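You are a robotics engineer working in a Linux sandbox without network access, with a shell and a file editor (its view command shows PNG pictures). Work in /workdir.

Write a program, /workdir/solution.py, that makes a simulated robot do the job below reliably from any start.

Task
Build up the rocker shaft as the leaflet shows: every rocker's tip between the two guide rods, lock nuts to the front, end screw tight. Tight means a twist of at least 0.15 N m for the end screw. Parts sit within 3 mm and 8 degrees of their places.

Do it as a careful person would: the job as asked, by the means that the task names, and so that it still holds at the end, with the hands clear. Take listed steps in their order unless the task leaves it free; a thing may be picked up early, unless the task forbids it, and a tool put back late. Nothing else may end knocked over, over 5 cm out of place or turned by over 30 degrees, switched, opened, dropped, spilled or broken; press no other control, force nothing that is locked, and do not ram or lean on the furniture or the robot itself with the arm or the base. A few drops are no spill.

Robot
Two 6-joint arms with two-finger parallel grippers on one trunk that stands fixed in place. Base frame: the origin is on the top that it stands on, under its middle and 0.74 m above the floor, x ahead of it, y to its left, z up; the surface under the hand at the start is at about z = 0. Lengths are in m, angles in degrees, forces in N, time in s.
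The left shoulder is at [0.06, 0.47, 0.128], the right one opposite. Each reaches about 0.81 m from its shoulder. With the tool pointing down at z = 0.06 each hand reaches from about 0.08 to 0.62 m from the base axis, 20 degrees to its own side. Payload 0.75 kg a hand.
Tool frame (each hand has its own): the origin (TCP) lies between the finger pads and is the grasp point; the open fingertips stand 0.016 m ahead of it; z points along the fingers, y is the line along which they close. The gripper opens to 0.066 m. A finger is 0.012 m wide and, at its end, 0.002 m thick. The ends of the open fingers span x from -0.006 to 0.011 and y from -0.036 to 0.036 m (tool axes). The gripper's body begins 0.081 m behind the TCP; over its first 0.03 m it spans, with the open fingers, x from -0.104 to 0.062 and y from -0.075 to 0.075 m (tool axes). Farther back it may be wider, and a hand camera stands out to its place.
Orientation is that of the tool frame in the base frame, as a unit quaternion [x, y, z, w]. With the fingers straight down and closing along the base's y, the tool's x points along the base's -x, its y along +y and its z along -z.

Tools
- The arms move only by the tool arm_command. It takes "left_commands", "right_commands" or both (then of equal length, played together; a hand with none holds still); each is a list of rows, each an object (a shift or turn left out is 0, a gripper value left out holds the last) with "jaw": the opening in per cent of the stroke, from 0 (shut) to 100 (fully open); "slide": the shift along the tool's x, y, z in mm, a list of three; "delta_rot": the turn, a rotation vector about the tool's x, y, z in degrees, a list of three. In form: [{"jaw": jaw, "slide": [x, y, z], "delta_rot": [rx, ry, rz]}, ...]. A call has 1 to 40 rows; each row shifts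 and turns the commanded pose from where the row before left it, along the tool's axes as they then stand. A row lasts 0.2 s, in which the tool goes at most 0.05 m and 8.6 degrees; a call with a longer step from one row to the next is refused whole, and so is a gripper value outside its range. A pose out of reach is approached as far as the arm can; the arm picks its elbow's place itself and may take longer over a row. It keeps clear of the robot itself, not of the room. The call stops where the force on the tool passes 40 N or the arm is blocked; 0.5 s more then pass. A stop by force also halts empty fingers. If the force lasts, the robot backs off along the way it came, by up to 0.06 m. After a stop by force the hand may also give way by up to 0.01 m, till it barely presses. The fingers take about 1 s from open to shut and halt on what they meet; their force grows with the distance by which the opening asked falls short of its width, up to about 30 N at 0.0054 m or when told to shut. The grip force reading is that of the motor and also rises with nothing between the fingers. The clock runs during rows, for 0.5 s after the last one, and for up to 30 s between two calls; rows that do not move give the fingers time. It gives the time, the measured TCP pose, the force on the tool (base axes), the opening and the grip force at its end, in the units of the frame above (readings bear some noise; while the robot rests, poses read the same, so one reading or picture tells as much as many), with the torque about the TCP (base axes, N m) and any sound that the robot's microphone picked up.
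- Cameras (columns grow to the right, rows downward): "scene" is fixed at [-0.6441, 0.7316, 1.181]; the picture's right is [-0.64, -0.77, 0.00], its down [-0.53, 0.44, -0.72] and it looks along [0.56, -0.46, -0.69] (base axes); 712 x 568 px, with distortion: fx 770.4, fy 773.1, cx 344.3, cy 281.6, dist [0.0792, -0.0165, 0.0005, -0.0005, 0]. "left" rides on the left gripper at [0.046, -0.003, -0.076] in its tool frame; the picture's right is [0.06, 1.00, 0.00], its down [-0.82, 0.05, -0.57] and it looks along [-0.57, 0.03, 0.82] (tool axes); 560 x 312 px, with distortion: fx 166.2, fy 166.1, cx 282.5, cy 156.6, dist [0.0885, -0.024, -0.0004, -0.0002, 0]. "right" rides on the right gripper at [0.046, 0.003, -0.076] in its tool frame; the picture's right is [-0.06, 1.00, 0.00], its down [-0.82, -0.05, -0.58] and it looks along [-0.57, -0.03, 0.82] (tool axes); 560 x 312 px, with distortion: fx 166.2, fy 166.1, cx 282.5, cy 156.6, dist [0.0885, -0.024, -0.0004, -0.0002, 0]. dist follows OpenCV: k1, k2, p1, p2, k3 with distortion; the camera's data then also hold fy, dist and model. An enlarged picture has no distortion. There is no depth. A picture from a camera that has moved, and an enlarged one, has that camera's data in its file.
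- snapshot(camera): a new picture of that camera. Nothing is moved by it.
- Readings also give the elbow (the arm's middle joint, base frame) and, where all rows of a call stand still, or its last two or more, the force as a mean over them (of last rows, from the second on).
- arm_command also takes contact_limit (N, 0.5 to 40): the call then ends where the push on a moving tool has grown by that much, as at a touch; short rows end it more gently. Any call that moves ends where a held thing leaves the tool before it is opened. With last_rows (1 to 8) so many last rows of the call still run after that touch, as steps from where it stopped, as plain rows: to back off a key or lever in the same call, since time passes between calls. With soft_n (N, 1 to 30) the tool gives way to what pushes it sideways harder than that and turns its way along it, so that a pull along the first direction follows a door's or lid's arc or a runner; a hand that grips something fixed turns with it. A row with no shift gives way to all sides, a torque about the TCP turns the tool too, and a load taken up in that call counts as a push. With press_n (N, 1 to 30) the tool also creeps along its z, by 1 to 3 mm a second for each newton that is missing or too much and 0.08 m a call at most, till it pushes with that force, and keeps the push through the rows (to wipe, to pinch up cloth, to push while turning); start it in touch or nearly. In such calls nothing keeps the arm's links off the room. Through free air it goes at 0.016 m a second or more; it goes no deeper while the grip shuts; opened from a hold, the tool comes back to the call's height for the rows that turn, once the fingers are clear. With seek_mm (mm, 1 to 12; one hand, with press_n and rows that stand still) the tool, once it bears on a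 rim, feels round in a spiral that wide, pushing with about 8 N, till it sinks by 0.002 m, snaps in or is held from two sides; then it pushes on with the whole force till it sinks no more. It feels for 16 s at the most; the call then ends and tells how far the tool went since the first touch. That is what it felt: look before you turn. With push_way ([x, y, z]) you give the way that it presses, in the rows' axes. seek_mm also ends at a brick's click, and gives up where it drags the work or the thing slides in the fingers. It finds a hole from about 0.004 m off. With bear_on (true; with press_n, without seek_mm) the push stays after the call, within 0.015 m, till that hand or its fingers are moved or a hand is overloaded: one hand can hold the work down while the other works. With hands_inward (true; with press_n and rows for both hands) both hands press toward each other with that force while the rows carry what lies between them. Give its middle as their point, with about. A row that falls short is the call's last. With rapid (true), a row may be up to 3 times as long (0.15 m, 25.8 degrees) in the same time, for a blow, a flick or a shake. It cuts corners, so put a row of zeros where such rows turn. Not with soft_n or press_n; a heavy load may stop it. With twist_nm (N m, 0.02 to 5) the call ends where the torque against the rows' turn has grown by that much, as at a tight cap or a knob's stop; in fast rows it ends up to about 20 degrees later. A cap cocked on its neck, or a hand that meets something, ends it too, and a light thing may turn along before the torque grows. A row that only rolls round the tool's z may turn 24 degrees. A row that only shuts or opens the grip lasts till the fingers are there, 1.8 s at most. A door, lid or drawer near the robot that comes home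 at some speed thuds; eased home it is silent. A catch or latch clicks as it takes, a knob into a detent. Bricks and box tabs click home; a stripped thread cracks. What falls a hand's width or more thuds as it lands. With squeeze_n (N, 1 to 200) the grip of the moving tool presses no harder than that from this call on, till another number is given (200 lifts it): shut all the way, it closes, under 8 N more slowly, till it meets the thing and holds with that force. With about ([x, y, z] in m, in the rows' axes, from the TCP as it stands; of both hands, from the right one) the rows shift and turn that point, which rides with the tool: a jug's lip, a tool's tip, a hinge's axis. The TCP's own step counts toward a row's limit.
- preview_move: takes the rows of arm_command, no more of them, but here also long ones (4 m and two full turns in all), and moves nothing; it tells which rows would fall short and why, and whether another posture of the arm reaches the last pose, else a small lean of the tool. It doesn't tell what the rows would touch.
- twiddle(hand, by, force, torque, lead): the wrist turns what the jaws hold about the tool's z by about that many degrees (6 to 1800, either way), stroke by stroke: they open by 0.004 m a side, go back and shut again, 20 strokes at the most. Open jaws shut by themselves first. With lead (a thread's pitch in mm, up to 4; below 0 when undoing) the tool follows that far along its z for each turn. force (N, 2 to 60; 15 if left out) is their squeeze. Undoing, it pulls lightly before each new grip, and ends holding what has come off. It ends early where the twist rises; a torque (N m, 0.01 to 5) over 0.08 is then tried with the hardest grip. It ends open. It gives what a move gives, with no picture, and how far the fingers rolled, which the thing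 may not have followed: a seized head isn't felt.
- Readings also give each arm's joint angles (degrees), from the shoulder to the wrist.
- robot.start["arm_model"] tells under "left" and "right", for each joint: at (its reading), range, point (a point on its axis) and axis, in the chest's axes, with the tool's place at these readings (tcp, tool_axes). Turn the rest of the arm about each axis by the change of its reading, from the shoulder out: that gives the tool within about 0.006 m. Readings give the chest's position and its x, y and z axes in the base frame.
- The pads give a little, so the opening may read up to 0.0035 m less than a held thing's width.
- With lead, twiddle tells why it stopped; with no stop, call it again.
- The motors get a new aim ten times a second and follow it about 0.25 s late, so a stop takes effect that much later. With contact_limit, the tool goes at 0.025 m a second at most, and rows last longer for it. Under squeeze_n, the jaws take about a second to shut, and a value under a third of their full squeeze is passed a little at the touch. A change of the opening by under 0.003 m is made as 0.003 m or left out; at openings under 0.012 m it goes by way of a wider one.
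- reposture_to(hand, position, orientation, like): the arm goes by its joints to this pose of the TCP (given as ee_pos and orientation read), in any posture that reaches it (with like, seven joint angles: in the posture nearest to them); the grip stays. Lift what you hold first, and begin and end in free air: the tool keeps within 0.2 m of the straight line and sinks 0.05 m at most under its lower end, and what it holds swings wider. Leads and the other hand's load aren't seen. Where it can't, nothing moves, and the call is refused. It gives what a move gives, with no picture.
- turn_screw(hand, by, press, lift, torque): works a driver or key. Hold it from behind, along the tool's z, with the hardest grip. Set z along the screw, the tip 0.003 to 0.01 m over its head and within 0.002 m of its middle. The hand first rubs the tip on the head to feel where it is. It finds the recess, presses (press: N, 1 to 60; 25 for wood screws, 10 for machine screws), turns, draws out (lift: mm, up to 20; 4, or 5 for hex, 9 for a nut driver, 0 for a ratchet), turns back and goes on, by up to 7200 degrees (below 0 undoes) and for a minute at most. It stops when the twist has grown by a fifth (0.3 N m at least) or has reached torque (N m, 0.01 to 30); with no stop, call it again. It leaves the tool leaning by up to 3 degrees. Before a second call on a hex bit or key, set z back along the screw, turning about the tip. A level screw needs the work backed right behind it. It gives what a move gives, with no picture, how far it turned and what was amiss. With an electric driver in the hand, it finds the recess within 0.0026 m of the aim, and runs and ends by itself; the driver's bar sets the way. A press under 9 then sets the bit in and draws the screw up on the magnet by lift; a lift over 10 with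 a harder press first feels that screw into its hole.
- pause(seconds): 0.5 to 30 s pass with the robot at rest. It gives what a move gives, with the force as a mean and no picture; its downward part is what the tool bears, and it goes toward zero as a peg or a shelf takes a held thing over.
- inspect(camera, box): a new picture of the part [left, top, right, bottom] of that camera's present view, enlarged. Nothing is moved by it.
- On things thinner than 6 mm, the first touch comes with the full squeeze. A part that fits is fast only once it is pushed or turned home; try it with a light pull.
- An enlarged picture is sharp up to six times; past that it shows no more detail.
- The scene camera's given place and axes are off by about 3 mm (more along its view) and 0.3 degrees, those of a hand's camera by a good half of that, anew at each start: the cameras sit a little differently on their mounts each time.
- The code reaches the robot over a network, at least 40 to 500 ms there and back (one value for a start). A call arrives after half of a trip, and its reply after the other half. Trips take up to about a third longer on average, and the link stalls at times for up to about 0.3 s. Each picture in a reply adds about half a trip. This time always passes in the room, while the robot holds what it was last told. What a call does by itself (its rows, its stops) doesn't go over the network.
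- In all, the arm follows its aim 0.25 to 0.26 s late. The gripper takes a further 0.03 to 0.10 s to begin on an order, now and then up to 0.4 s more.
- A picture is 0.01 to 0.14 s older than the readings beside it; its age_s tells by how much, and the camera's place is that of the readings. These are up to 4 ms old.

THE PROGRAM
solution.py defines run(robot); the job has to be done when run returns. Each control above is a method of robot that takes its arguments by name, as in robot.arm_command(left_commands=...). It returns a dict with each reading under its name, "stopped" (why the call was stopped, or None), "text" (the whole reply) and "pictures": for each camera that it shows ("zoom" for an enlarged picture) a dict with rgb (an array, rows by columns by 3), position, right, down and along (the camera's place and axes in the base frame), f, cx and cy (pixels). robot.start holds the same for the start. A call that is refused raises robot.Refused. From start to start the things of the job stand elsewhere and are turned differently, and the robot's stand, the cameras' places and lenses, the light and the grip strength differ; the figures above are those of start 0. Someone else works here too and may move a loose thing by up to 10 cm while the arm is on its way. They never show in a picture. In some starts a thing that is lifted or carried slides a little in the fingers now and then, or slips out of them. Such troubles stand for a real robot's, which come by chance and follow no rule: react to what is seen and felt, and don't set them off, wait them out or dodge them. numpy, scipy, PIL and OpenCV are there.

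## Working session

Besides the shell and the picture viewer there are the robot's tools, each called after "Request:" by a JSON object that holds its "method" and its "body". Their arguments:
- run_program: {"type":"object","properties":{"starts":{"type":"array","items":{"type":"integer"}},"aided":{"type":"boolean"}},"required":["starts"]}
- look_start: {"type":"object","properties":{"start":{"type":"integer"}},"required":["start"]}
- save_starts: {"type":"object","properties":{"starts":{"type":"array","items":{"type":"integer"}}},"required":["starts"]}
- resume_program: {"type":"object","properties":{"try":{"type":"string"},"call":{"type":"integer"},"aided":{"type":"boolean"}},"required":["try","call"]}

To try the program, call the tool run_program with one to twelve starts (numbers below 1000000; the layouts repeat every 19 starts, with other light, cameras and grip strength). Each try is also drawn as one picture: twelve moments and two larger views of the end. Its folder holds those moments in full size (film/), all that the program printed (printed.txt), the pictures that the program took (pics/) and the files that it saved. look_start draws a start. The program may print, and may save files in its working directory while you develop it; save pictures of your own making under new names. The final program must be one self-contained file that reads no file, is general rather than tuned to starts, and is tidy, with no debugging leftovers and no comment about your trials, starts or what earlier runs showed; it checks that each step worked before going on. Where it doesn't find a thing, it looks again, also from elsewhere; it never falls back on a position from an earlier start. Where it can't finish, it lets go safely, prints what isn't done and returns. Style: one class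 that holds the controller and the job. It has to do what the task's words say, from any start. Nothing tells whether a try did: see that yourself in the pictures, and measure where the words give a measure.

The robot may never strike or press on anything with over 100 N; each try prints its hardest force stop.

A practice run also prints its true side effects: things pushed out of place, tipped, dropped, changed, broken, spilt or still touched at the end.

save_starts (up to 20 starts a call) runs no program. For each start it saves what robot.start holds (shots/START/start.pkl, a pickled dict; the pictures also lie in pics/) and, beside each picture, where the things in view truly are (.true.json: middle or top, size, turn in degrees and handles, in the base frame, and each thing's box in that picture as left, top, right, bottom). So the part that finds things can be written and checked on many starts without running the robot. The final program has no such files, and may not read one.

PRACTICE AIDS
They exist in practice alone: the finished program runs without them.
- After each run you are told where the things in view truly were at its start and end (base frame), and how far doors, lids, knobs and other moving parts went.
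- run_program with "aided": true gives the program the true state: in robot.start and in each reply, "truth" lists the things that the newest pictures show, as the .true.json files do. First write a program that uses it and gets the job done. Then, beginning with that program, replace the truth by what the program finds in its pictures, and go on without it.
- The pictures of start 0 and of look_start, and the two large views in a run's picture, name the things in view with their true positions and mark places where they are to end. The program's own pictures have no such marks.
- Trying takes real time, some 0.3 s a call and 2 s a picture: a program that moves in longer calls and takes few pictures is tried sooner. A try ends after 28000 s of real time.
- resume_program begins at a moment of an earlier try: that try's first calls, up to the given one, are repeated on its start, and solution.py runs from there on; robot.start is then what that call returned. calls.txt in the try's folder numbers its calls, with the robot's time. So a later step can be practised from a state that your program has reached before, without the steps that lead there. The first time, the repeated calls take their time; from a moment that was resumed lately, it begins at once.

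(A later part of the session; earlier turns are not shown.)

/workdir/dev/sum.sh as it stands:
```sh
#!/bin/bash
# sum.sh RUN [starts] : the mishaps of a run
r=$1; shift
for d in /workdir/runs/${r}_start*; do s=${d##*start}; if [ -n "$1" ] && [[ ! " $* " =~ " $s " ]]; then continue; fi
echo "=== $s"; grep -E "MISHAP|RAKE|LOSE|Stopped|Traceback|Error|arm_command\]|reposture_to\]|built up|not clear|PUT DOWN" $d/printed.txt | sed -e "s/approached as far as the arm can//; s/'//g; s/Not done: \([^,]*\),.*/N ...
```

```bash
cd /workdir; cp -r dev/src dev/src_ctx11b; dev/sum.sh 040 | grep -v "built up" | grep -vE "\] +stops so far" | sed 's/  */ /g; s/stopped in row/row/' | cut -c1-140
```

```text
=== 100
[387 t=634 v130] PUT DOWN
[435 t=704 v145] MISHAP the intake is not where the hand took it [mount, fetch, pick, see_held]
[438 t=710 v146] MISHAP the intake is not where the hand took it [mount, thread, align, see_held]
[443 t=716 v147] MISHAP the intake is not where the hand took it [mount, thread, align, see_held]
Stopped: the intake is not where the hand took it. ND part 12 (intake)
[466 t=742 v151] PUT DOWN
[474 t=757 v153] LOSE intake [269.85 224.87 0. ]
=== 101
[309 t=495 v104] PUT DOWN
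[406 t=643 v133] PUT DOWN
[512 t=801 v168] MISHAP the screw needs another grip [set_screw, pick, approach, approach]
=== 102
 [597 arm_command] row 9 (left hand): the held thing left the tool; the commanded pose is now the measured one stopped in row 9 (left hand):
 [635 arm_command] row 9 (left hand): the held thing left the tool; the commanded pose is now the measured one stopped in row 9 (left hand):
=== 103
[105 t=163 v42] MISHAP the exhaust did not go onto the shaft [mount, thread]
[144 t=226 v52] LOSE pedestal [329.56 -66.15 -0. ]
[144 t=226 v52] LOSE pedestal [329.56 -66.15 -0. ]
[144 t=226 v52] MISHAP the pedestal is no longer where it was [mount, fetch, pick, approach, approach, look]
 [298 arm_command] row 6 (left hand): the held thing left the tool; the commanded pose is now the measured one stopped in row 6 (left hand):
[298 t=449 v94] MISHAP the arm was stopped on its way [mount, thread, travel]
[299 t=449 v94] LOSE intake [259.71 131.59 129.9 ]
[368 t=546 v116] MISHAP the pedestal did not go onto the shaft [mount, thread]
[467 t=702 v143] PUT DOWN
[522 t=777 v159] PUT DOWN
[572 t=861 v173] LOSE intake [222.2 296.98 16.54]
=== 104
[121 t=240 v48] LOSE pedestal [ 329.5 -132.39 -0. ]
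 [181 arm_command] row 6 (left hand): the held thing left the tool; the commanded pose is now the measured one stopped in row 6 (left hand):
[181 t=339 v65] MISHAP the arm was stopped on its way [mount, thread, travel]
[182 t=340 v65] LOSE intake [386.83 87.64 130.74]
 [270 arm_command] row 4 (left hand): the held thing left the tool; the commanded pose is now the measured one stopped in row 4 (left hand):
[300 t=546 v101] MISHAP the intake did not go onto the shaft [mount, thread]
[513 t=924 v156] PUT DOWN
[522 t=947 v157] LOSE intake [268.3 173.57 32.91]
[790 t=1419 v226] MISHAP the key did not go into its hole [set_key, insert]
=== 105
[395 t=596 v127] PUT DOWN
[442 t=664 v141] PUT DOWN
[693 t=1043 v199] MISHAP no grip reaches both places [tighten, across, first]
=== 106
[83 t=152 v38] PUT DOWN
[299 t=503 v102] MISHAP the pedestal did not go onto the shaft [mount, thread]
[336 t=562 v112] PUT DOWN
[419 t=690 v134] RAKE [112.58 65. 0. ] exhaust [-10.84 187.26] yaw -100 left cost 9.1 0 lean -51 head 100 [ 72.6 14.12 133.4 50.42 67.38 -14
[433 t=731 v137] LOSE exhaust [102.45 252.62 0.02]
=== 107
[329 t=564 v106] PUT DOWN
[395 t=680 v126] MISHAP the sleeve did not go onto the shaft [mount, thread]
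[405 t=693 v128] MISHAP the sleeve did not go onto the shaft [mount, thread]
[428 t=732 v133] LOSE exhaust [ 47.91 294.62 -0. ]
[428 t=732 v133] MISHAP the exhaust is no longer where it was [mount, fetch, pick, approach, approach, look]
[437 t=743 v137] PUT DOWN
=== 108
[321 t=624 v109] PUT DOWN
[398 t=767 v132] PUT DOWN
[449 t=858 v147] RAKE [112.58 65. 0. ] pedestal [-86.37 80.74] yaw 118 left cost 16.1 0 lean -75 head -100 [ 73.43 23.8 125.73 78.82 74.45 -
[457 t=880 v150] LOSE pedestal [ 26.2 145.85 -0. ]
[908 t=1654 v249] MISHAP the screw did not come tight [tighten]
=== 109
[194 t=331 v69] MISHAP the intake did not go onto the shaft [mount, thread]
[289 t=479 v94] MISHAP the intake did not go onto the shaft [mount, thread]
[376 t=602 v117] PUT DOWN
[465 t=738 v143] PUT DOWN
[812 t=1271 v221] MISHAP the key needs another grip [put_key_back, pick, approach, approach]
=== 110
[386 t=637 v123] PUT DOWN
[442 t=727 v141] RAKE [10.35 38.64 0. ] intake [85.2 73.68] yaw -78 left cost 11.9 0 lean 41 head -40 [ 71.62 9.21 134.23 77.59 29.99 56.06]
[454 t=755 v144] LOSE intake [ 95.42 112.32 -0.01]
 [744 arm_command] row 7 (right hand): the held thing left the tool; the commanded pose is now the measured one heard: thud | stopped in row
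[744 t=1230 v202] MISHAP the arm was stopped [put_key_back, pick, shift, slide, slide]
[747 t=1232 v203] LOSE key [200.26 51.82 269.83]
[765 t=1260 v211] PUT DOWN
[774 t=1304 v212] LOSE key [331.19 203.3 2.82]
 [776 arm_command] row 15 (left hand): the arm was blocked (hand on something outside); the commanded pose is now the measured one stops so 
[776 t=1309 v212] MISHAP the arm was stopped on its way [put_key_back, fetch, search, look_over, travel]
 [805 arm_command] row 25 (left hand): the force on the tool passed its limit at 47 N (the readings are from after the stop); the commanded 
[805 t=1349 v231] MISHAP the arm was stopped on its way [put_key_back, fetch, pick, approach, approach, travel]
 [808 arm_command] row 11 (left hand): the force on the tool passed its limit at 42 N (the readings are from after the stop); the commanded 
[808 t=1355 v231] MISHAP the arm was stopped on its way [put_key_back, fetch, pick, approach, approach, travel]
 [810 arm_command] row 8 (left hand): the force on the tool passed its limit at 52 N (the readings are from after the stop); the commanded p
[815 t=1370 v233] LOSE key [339.59 203.83 2.99]
[815 t=1370 v233] MISHAP the key is no longer where it was [put_key_back, fetch, pick, approach, approach, look]
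[838 t=1445 v242] LOSE key [330.95 203.7 3.33]
[861 t=1512 v251] LOSE key [330.94 203.35 3.53]
[908 t=1646 v269] MISHAP no grip on the key reaches its place [put_key_back, fetch]
Stopped: no grip on the key reaches its place. Not done: putting the key back.
=== 111
[127 t=233 v51] PUT DOWN
 [272 arm_command] row 39 (right hand): the held thing left the tool; the commanded pose is now the measured one heard: thud | stopped in ro
[272 t=498 v94] MISHAP the arm was stopped on its way [mount, thread, travel]
[273 t=499 v94] LOSE intake [247.36 4.14 278.07]
[536 t=979 v172] PUT DOWN
```

```bash
cd /workdir; wc -l dev/src/*
```

```text
   418 dev/src/a_head.py
   350 dev/src/b_est.py
   367 dev/src/c_find.py
   212 dev/src/d_move.py
   496 dev/src/e_hand.py
   295 dev/src/f_screw.py
    76 dev/src/g_job.py
  2214 total
```

```bash
cd /workdir; cat dev/src/a_head.py
```

```text
"""Builds up the rocker shaft on its jig.

Lengths are in mm and angles in degrees, in the base frame unless a name says otherwise.
The arms' readings are several degrees off, so a Kalman filter keeps each arm's calibration
together with the poses of the jig and the parts, and corrects all of them from the edges
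seen in every hand picture.
"""
from contextlib import suppress
from itertools import combinations, islice, product
from types import SimpleNamespace as Record

import cv2
import numpy as np
from scipy.linalg import block_diag
from scipy.spatial import ConvexHull
from scipy.spatial.transform import Rotation

# The leaflet's order, from the foot of the shaft upward.
ORDER = ['collar', 'exhaust', 'pedestal', 'intake', 'sleeve', 'intake', 'pedestal', 'exhaust',
         'sleeve', 'exhaust', 'pedestal', 'intake', 'collar', 'cap']
ROCKERS = ('exhaust', 'intake')
ROUND = ('collar', 'sleeve', 'cap', 'screw')
UP = np.array([0., 0., 1.])
TABLE = np.array([[-200., -520.], [600., 520.]])            # where things are looked for
ON_TABLE = [10, 10, 0.05, 0.02, 0.02, 15]                   # doubt about a thing that stands there
IN_HAND = [2, 1, 2, 2, 4, 2]                                # and about one just taken, in tool axes
SLIP = [0.15, 0.05, 0.15, 0.5, 0.8, 0.3]                    # how far it may move there unseen
PLAIN_MATCH, FALLEN_MATCH, SURE_MATCH = 0.55, 0.62, 0.66    # scores to know a thing again, after a fall, and anew
BELIEVABLE = 3.                                             # standard deviations by which one picture may correct an arm
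SURVEY_LINES = (220, 110, 330, 170)                         # x of the lines from which the hands look
TILES = [(188, 100, 378, 206), (110, 5, 300, 111), (265, 5, 455, 111)]  # what the open fingers leave free

# Arm: a shoulder, an elbow and a spherical wrist. SIDE is the sign of a shoulder's y.
SIDE = {'left': 1, 'right': -1}
OTHER = {'left': 'right', 'right': 'left'}
SHOULDER = np.array([60., 470., 128.])
UPPER_ARM, ARM_KINK = np.hypot(300, 60), np.degrees(np.arctan2(60, 300))
FOREARM, WRIST_TO_TCP = 300., 199.74
TOOL_AXES = np.array([[0., 0, 1], [0, 1, 0], [-1, 0, 0]])
JOINT_MIN = np.array([-58., -100, 28, -170, 8, -172])
JOINT_MAX = np.array([76.2, 66, 172, 170, 123, 172])
GUARD_RADIUS, GUARD_TOP = 112., 94.                         # the robot keeps a hand so far from its arm's foot
SAG = np.array([0, 0.13, 0.115, 0.45, 0.38, 0])             # how far a joint gives to its load
PLAY = np.array([0.3, 0.07, 0.2, 0.12, 0.15, 0.25])         # friction's dead band, each way
PLAY_BY_LOAD = np.array([0, 0.075, 0.07, 0, 0, 0])
STEP_SCATTER = np.array([0.08, 0.08, 0.1, 0.2, 0.18, 0.2])  # of a joint's step, from stick-slip
STROKE = 66.
LIGHT_GRIP = 5.                                             # N; lets a part find its own way
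STROKE_ANGLE = 160.                                         # of one twirl of the screw
HOVER = 40.                                                 # how high a hand waits over a place
SQUARELY = np.array([1, 1, 1, 1, 1, 0.5])                   # weights of a pose's error in mm and degrees
CENTRED = np.array([1, 1, 0.3, 0.5, 0.5, 0.3])
FINGERTIP = np.array([2.6, 0., 16.3])                       # middle of the tips, tool axes
TIP_CORNER = np.array([7.8, 0., 16.5])                      # and their corner on the camera's side
THREADED = 224.                                             # as low as a hand can hold a part on the shaft
SHORT_FALL = 60.                                            # a part may slide so far down the shaft by itself
LIFT_TOP, LIFT_BACK = 197., 35.                             # where the other hand takes over, and its way in
TIGHT = 0.6                                                 # N m at the wrist, 0.15 of which is its friction
DETOUR = 12.                                                # the cost of setting a part down for a better grip
AWKWARD = 19.                                               # at this cost a part is rather drawn nearer first
ATTEMPTS = 7

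# An arm's calibration, and how little is known of it at first.
OFFSET, BASE, MOUNT_TURN, MOUNT_SHIFT, WOBBLE = (slice(0, 6), slice(6, 9), slice(9, 12),
                                                 slice(12, 15), slice(15, 21))
WOBBLE_SIGMA = np.array([0.05, 0.07, 0.07, 0.15, 0.15, 0.15])
ARM_SIGMA = np.r_[1, 1, 1, 2.5, 2.5, 2.5, [7] * 3, [0.25] * 3, [1.2] * 3, WOBBLE_SIGMA]


def turn(axis, angle):
    """Rotation about the x, y or z axis (0, 1, 2)."""
    c, s = np.cos(np.radians(angle)), np.sin(np.radians(angle))
    i, j = (axis + 1) % 3, (axis + 2) % 3
    matrix = np.eye(3)
    matrix[i, i], matrix[i, j], matrix[j, i], matrix[j, j] = c, -s, s, c
    return matrix


def from_rotvec(vector):
    return cv2.Rodrigues(np.radians(vector))[0]


def to_rotvec(matrix):
    return Rotation.from_matrix(matrix).as_rotvec(degrees=True)


def yaw_of(matrix):
    return np.degrees(np.arctan2(matrix[1, 0], matrix[0, 0]))


def lean_of(tool_axes):
    return np.degrees(np.arctan2(tool_axes[2, 0], -tool_axes[2, 2]))


def wrap(angle):
    return (angle + 180) % 360 - 180


def cost_of(option):
    return option.cost


def leaning(heading, lean, side_lean=0.):
    """Tool axes with the fingers down and toward a heading; lean > 0 has the camera on top."""
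    return turn(2, heading + 180) @ turn(0, side_lean) @ turn(1, 180 + lean)


def aim_at(p, R, point=FINGERTIP, weights=SQUARELY):
    """A pose for the tool, with the point of the tool that matters and how its errors count."""
    return Record(p=p, R=R, point=point, weights=weights)


def forward(hand, q):
    """TCP, tool axes and elbow of the nominal arm."""
    sign = -SIDE[hand]
    swing = turn(2, sign * q[0])
    elbow = SHOULDER * [1, -sign, 1] + (swing @ turn(1, q[1] + ARM_KINK))[:, 2] * UPPER_ARM
    forearm = swing @ turn(1, q[1] + q[2] - 90)
    wrist = forearm @ turn(0, sign * q[3]) @ turn(1, q[4]) @ turn(0, sign * q[5])
    return elbow + forearm[:, 0] * FOREARM + wrist[:, 0] * WRIST_TO_TCP, wrist @ TOOL_AXES, elbow


def inverse(hand, p, R):
    """Joint angles of the nominal arm, or None beyond its reach."""
    sign = -SIDE[hand]
    wrist = p - R[:, 2] * WRIST_TO_TCP - SHOULDER * [1, -sign, 1]
    out, span = np.hypot(*wrist[:2]), np.linalg.norm(wrist)
    if not 60 < span < UPPER_ARM + FOREARM:
        return None
    shoulder = np.arccos((UPPER_ARM ** 2 + span ** 2 - FOREARM ** 2) / (2 * UPPER_ARM * span))
    elbow = np.arccos((UPPER_ARM ** 2 + FOREARM ** 2 - span ** 2) / (2 * UPPER_ARM * FOREARM))
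    swing = np.degrees(np.arctan2(wrist[1], wrist[0]))
    q2 = np.degrees(np.arctan2(out, wrist[2]) - shoulder) - ARM_KINK
    q3 = 180 - np.degrees(elbow) + ARM_KINK
    M = (turn(2, swing) @ turn(1, q2 + q3 - 90)).T @ R @ TOOL_AXES.T
    q4, q5, q6 = np.degrees([np.arctan2(M[1, 0], -M[2, 0]), np.arccos(np.clip(M[0, 0], -1, 1)),
                             np.arctan2(M[0, 1], M[0, 2])])
    return np.array([sign * swing, q2, q3, sign * q4, q5, sign * q6])


def gravity_load(hand, q):
    """The weight's torque on each joint, in a unit that SAG and PLAY_BY_LOAD go by."""
    def energy(angles):
        p, R, elbow = forward(hand, angles)
        return 0.8 * elbow[2] + 1.6 * p[2] - (0.6 * WRIST_TO_TCP + 100) * R[2, 2]

    return (np.array([energy(q + step) for step in 0.01 * np.eye(6)]) - energy(q)) / np.radians(1)


# Shapes, made of convex solids.

def circle(radius, x=0., y=0., corners=24):
    angles = np.arange(corners) * 2 * np.pi / corners
    return np.c_[np.cos(angles), np.sin(angles)] * radius * (1 + 3.3 / corners ** 2) + [x, y]


def polygon(width, corners, first=0.):
    """A regular outline, so wide across its flats, with its first corner at that angle."""
    angles = np.radians(first + np.arange(corners) * 360 / corners)
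    return np.c_[np.cos(angles), np.sin(angles)] * width / 2 / np.cos(np.pi / corners)


def rectangle(x0, x1, y0, y1):
    return np.array([(x0, y0), (x1, y0), (x1, y1), (x0, y1)], float)


def mirrored(half):
    return np.array(half + [(x, -y) for x, y in half[::-1]], float)


def level(outline, z):
    return np.c_[outline, np.full(len(outline), float(z))]


def hull(*layers, bore=0., plain=True):
    """The solid round these points; plain: its outline shows plainly in pictures."""
    points = np.concatenate(layers).astype(float)
    mesh = ConvexHull(points)
    pairs = np.array([(face, other) for face, others in enumerate(mesh.neighbors) for other in others
                      if face < other and mesh.equations[face, :3] @ mesh.equations[other, :3] < 0.99999])
    ends = points[[np.intersect1d(*mesh.simplices[pair]) for pair in pairs]]
    low, high = points.min(0), points.max(0)
    return Record(corners=points[mesh.vertices], planes=np.unique(mesh.equations.round(6), axis=0),
                  ends=ends, faces=mesh.equations[pairs], middle=points.mean(0), low=low, high=high,
                  size=np.linalg.norm(points - points.mean(0), axis=1).max(), bore=bore, plain=plain)


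def prism(outline, bottom, top, **options):
    return hull(level(outline, bottom), level(outline, top), **options)


def shape(height, solids, rims=(), fine_rims=()):
    """rims are (radius, z) of circles about the z axis; the fine ones show only from close by."""
    return Record(height=height, solids=solids, rims=list(rims), fine_rims=list(fine_rims),
                  corners=np.concatenate([solid.corners for solid in solids]))


def bored(outline, height, *extras):
    return shape(height, [prism(outline, 0.3, height - 0.3, bore=BORE), *extras], [(BORE, height - CHAMFER)],
                 [(BORE + CHAMFER, height), (BORE, CHAMFER)])


BORE, CHAMFER = 9.15, 1.4
SHAFT_TOP, SEAT = 257.6, 36.
CAP_SEAT, CAP_TOP, SCREW_DROPPED = 253.6, 264.6, 272.1
SCREW_HEAD, SCREW_LENGTH, SCREW_PITCH = 8., 18., 1.25
IN_BLOCK = {'screw': np.array([0., -70., 36.]), 'key': np.array([0., 0., 6.])}
HANDLE = np.array([0., 0., 76.])                            # the middle of the key's T-handle
LEAFLET = np.array([(-210., -97, 0), (210, -97, 0), (210, 38, 265), (-210, 38, 265)])
ROCKER = bored(mirrored([(44.5, 2), (40, 6), (3.6, 15.25), (-3, 15.25), (-28.5, 7.6), (-33.2, 3)]), 16,
               prism(rectangle(-29, -20, -17, 15), 3, 13, plain=False))
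SHAPES = {
    'exhaust': ROCKER,
    'intake': ROCKER,
    'pedestal': bored(mirrored([(28, 19), (4, 19), (-9.3, 11.1), (-12.6, 7.25), (-14.3, 2.5)])[:, ::-1], 20),
    'sleeve': bored(circle(12.9), 20),
    'collar': bored(circle(13.95), 10),
    'cap': shape(11, [prism(circle(13.95), 0.5, 10.5, bore=4.3)], [(4.3, 10.2)]),
    'screw': shape(SCREW_HEAD, [prism(circle(6.5), 0, 7.6), prism(circle(4), -17.4, 0)]),
    'key': shape(84, [prism(polygon(6, 6), 0, 55), hull(level(circle(4.5), 55), level(circle(6.3), 68)),
                      hull(*[np.roll(level(polygon(width, 8, 22.5), x), 1, 1) + HANDLE
                             for width, x in ((9, -32), (16, -27.5), (16, 27.5), (9, 32))])]),
    # The block's origin lies under the key's hole.
    'block': shape(36, [prism(rectangle(-30, 30, -95, 25), 0, 35.5)], [], [(4.75, 36)]),
    # The leaflet's stand has a margin all round, as only the scene camera measures it.
    'leaflet': shape(275, [hull(level(rectangle(-230, 230, -110, 110), 0), level(rectangle(-230, 230, 28, 55), 275))]),
    # The jig's x points from the shaft to the fence; the rods stand at -y.
    'jig': shape(SHAFT_TOP, [
        hull(level(circle(9), SEAT), level(circle(9), SHAFT_TOP - 1.5), level(circle(7.5), SHAFT_TOP), bore=4.),
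        prism(rectangle(-54, 54, -68.9, 68.9), 0, 10),
        prism(rectangle(-20, 29, -20, 20), 10, SEAT, plain=False),
        hull(level(rectangle(29.2, 37.2, -20, 20), 10), level(rectangle(29.2, 37.2, -20, 20), 230.5),
             level(rectangle(33, 37.2, -20, 20), 237.5)),
        *[hull(level(circle(2.9, x, -35.9, 12), 10), level(circle(2.9, x, -35.9, 12), 237.5), [(x, -35.9, 240.5)])
          for x in (-13.5, 13.5)],
        *[prism(circle(4.6, x, y, 12), 10, 14) for x in (-44.3, 44.3) for y in (-59.4, 59.4)]],
        [(4., SHAFT_TOP - 0.8)], [(7.5, SHAFT_TOP)]),
    'trunk': shape(700, [prism(circle(52), 0, 72), prism(rectangle(-45, 40, -40, 40), 72, 135),
                         hull(level(circle(30), 100), level(circle(30, -160), 560)),
                         *[prism(circle(105, 60, y, 8), 0, 30) for y in (-470, 470)],
                         *[prism(circle(70, 60, y, 8), 30, 130) for y in (-470, 470)]]),
}
TINTS = {'exhaust': 'red', 'intake': 'yellow', 'collar': 'yellow', 'sleeve': 'dark', 'screw': 'dark',
         'pedestal': 'grey', 'cap': 'grey', 'key': 'green'}

# Ways to grip a part: the point between the fingertips, the hand's heading, the width, a cost
# and, for the key, a lean to the side.
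FLANK = 15                                                  # the slant of a rocker's sides
ROCKER_GRIPS = [((-back, back * sign, 8), ahead + skew * sign, width, cost) for ahead in (0, 180) for sign in (1, -1)
                for skew, back, width, cost in ((0, 0, 30.5, 0), (FLANK, 0, 31, 2), (30, 1, 36, 6), (45, 2, 46, 12))
                if skew or sign > 0]
GRIPS = {
    'exhaust': ROCKER_GRIPS,
    'intake': ROCKER_GRIPS,
    'key': [(HANDLE + 4 * leaning(heading, 0, side)[:, 2] + 16 * bool(side) * turn(2, heading)[:, 0],
             heading, 22.6 if side else 16, 8 * bool(side), side) for heading in (0, 180) for side in (0, 45, -45)],
    'pedestal': [((0, 6.8, 10), heading, 42.5, 0) for heading in (0, 180)]
                + [((0, 14, 10), heading, 38, 1) for heading in (90, 270)]
                + [((5.4 * sign, 8, 10), ahead - 34 * sign, 48, 3) for ahead in (0, 180) for sign in (1, -1)],
    **{kind: [((0, 0, z), heading, width, 0) for heading in range(0, 360, 15)]
       for kind, z, width in (('collar', 4, 28), ('cap', 4.5, 28), ('sleeve', 10, 26), ('screw', 4.5, 13))},
}


def lying(kind, R, *grips):
    """A way to lie after a fall: turned by R, with grips (point, heading, width) that work from both ends."""
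    return Record(R=R, height=-(SHAPES[kind].corners @ R[2]).min(),
                  grips=[(R @ point - 4 * UP, heading + ahead, width, 0) for point, heading, width in grips for ahead in (0, 180)])


STANDING = {kind: Record(R=np.eye(3), height=0., grips=grips) for kind, grips in GRIPS.items()}
LYING = {kind: [lying(kind, *way) for way in ways] for kind, ways in {
    **{kind: [(turn(0, angle), ((0, 0, 8), 0, 16)) for angle in (90, -90)] for kind in ROCKERS},
    'pedestal': [(turn(1, 90), ((0, 6.8, 10), 0, 42.5)), (turn(1, 90) @ turn(2, -90), ((0, 12, 10), 0, 38))],
    'sleeve': [(turn(1, 90), ((0, 0, 10), 0, 26))],
    'collar': [(turn(1, 90), ((0, 0, 5), 0, 28))],
    'cap': [(turn(1, 90), ((0, 0, 5.5), 0, 28))],
    'screw': [(turn(1, angle), ((0, 0, 4.5), 0, 13)) for angle in (80, 180)],
    'key': [(turn(1, angle) @ turn(2, 90), ((0, 0, 38), 0, 6), *[(HANDLE + [x, 0, 0], 90, 16) for x in (-19, 19)])
            for angle in (86, 180)],
}.items()}
THREADING_LEANS = (30, 36, 24, 18, 41)                      # the camera then looks down the bore
ALL_LEANS = THREADING_LEANS + (10, 0, -15, -30, -40, -46, -51, -56)

# The finger on the tool's +y side when the jaws are shut, and the boxes that hold the rest of a hand.
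FINGER = hull([(-2.6, 0, 16.5), (7.8, 0, 16.5), (-2.6, 1.6, 16.5), (7.8, 1.6, 16.5),
               (-27, 7, -56), (28, 5, -50), (-27, 24, -56), (29, 24, -48),
               (-20, 7, -81), (20, 7, -81), (-20, 26, -81), (20, 26, -81)])
PALM = [((-32, 35), (-75, 75), (-111, -81)), ((35, 62), (-16, 16), (-111, -81)),
        ((-104, -45), (-30, 30), (-125, -92)), ((-75, -32), (-30, 30), (-150, -81))]
SHAPES['finger'] = shape(0, [FINGER])
SHAPES['palm'] = shape(0, [*(prism(rectangle(*x, *y), *z) for x, y, z in PALM), prism(circle(45, corners=8), -240, -111)])


def along_segments(ends, lengths, spacing):
    """Points spread evenly over line segments, and the segment that each lies on."""
    total = np.cumsum(lengths)
    count = max(8, int(total[-1] / spacing))
    places = (np.arange(count) + 0.5) * total[-1] / count
    index = np.searchsorted(total, places)
    back = (total[index] - places) / lengths[index]
    return ends[index, 1] + back[:, None] * (ends[index, 0] - ends[index, 1]), index


def wire(solid, spacing):
    """Points along a solid's edges."""
    lengths = np.linalg.norm(solid.ends[:, 1] - solid.ends[:, 0], axis=1)
    return np.r_[solid.corners, along_segments(solid.ends, lengths, spacing)[0]]


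def box_points(x, y, z):
    return np.array(list(product(*(np.linspace(a, b, int((b - a) / 14) + 2) for a, b in (x, y, z)))))


FINGER_POINTS = wire(FINGER, 9)
PALM_POINTS = np.concatenate([box_points(*box) for box in PALM])


def hand_points(opening):
    """Points all over a hand, in tool axes."""
    finger = FINGER_POINTS + [0, opening / 2, 0]
    return np.concatenate([finger, finger * [1, -1, 1], PALM_POINTS])


def shape_edges(form, eye, spacing, fine):
    """Points, tangents and loop numbers of the edges that a shape shows to an eye.

    spacing is an angle in radians. Seen from the eye, a tangent has the material on its left.
    """
    points, tangents = [], []
    for solid in form.solids:
        facing = solid.faces @ np.r_[eye, 1] > 0
        ends = solid.ends[facing[:, 0] != facing[:, 1]]
        if solid.plain and len(ends):
            rays = (ends - eye) / np.linalg.norm(ends - eye, axis=2, keepdims=True)
            sweep = np.cross(rays[:, 0], rays[:, 1])
            sides = (ends[:, 1] - ends[:, 0]) * np.sign(sweep @ (eye - solid.middle))[:, None]
            spots, index = along_segments(ends, np.linalg.norm(sweep, axis=1) + 1e-9, spacing)
            points.append(spots)
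            tangents.append(sides[index] / (np.linalg.norm(sides[index], axis=1, keepdims=True) + 1e-9))
    for radius, z in form.rims + (form.fine_rims if fine else []):
        ring = circle(1, corners=max(12, int(2 * np.pi * radius / spacing / np.linalg.norm(eye - z * UP))))
        ring /= ring[0, 0]
        points.append(level(ring * radius, z))
        tangents.append(level(ring[:, ::-1] * [1, -1], 0))
    loops = np.repeat(np.arange(len(points)), [len(loop) for loop in points])
    return np.concatenate(points), np.concatenate(tangents), loops


def blocks_view(solid, eye, points, margin):
    """Which points lie behind a solid grown by the margin, all in the solid's frame."""
    rays = points - eye
    toward = solid.middle - eye
    if (np.linalg.norm(np.cross(rays, toward), axis=1) / np.linalg.norm(rays, axis=1)).min() > solid.size + margin:
        return np.zeros(len(points), bool)
    rate = rays @ solid.planes[:, :3].T
    cross = (margin - solid.planes @ np.r_[eye, 1]) / np.where(np.abs(rate) < 1e-9, 1e-9, rate)
    enter = np.where(rate < 0, cross, 0).max(1)
    hidden = enter < np.where(rate >= 0, cross, 1).min(1, initial=1)
    if solid.bore:
        ends = (solid.high[2] - 1.2, solid.low[2] + 1.2)
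        shares = [np.clip((z - eye[2]) / np.where(rays[:, 2] == 0, 1e-9, rays[:, 2]), 0, 1) for z in ends]
        radii = [np.linalg.norm(eye[:2] + rays[:, :2] * share[:, None], axis=1) for share in shares]
        hidden &= np.maximum(*radii) > solid.bore - margin
    return hidden


# Pictures.

def sample(image, pixels):
    pixels = pixels.astype(np.float32)
    flat = pixels.reshape(-1, pixels.shape[-2], 2)
    values = cv2.remap(image, flat[..., 0], flat[..., 1], cv2.INTER_LINEAR, borderMode=cv2.BORDER_REPLICATE)
    return values.reshape(pixels.shape[:-1] + image.shape[2:])


def colour_of(rgb, background):
    """Lightness, redness and yellowness against the background, as logarithms."""
    red, green, blue = np.moveaxis(np.log((rgb + 4) / (background + 4)), -1, 0)
    return (red + green + blue) / 3, red - green, green - blue


def tint_of(rgb, background):
    light, red, yellow = colour_of(rgb, background)
    return np.select([red < -0.3, (red > 0.3) & (red > yellow + 0.15), yellow > 0.33, light < -0.3, red + yellow > 0.07],
                     ['green', 'red', 'yellow', 'dark', 'grey'], '')


def edge_field(image, blur):
    """The structure tensor of a picture, in a form from which edge_strength reads."""
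    smooth = cv2.GaussianBlur(image, (0, 0), blur)
    gx, gy = (cv2.Sobel(smooth, cv2.CV_32F, *order, scale=blur / 8) for order in ((1, 0), (0, 1)))
    return np.dstack([(gx * gx - gy * gy).sum(2), 2 * (gx * gy).sum(2)])


def edge_strength(field, pixels, normals):
    """0 to 1: how plainly an edge with that normal runs through each pixel."""
    tensor = sample(field, pixels)
    nx, ny = normals[..., 0], normals[..., 1]
    across = np.maximum(tensor[..., 0] * (nx * nx - ny * ny) + tensor[..., 1] * 2 * nx * ny, 0)
    return across / (across + 0.3 ** 2)


def measure_edges(image, pixels, normals, reach):
    """Offset along each normal to the plainest edge near by, and that edge's weight."""
    offsets = np.arange(-reach - 1.5, reach + 1.6, 0.5)
    line = pixels[:, None] + offsets[:, None] * normals[:, None]
    along = normals[:, None, ::-1] * [1.2, -1.2]
    profile = sum(sample(image, line + k * along) for k in (-1, 0, 1)) / 3
    slope, offsets = np.linalg.norm(profile[:, 4:] - profile[:, :-4], axis=2), offsets[2:-2]
    peak = (slope[:, 1:-1] >= slope[:, :-2]) & (slope[:, 1:-1] >= slope[:, 2:])
    best = np.argmax(peak * slope[:, 1:-1] * np.exp(-(offsets[1:-1] / reach) ** 2), 1) + 1
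    rows = np.arange(len(best))
    before, at, after = (slope[rows, best + k] for k in (-1, 0, 1))
    fraction = np.clip(0.5 * (before - after) / np.minimum(before - 2 * at + after, -1e-6), -1, 1)
    return offsets[best] + 0.5 * fraction, peak[rows, best - 1] * at ** 2 / (at ** 2 + 0.5 ** 2)
```

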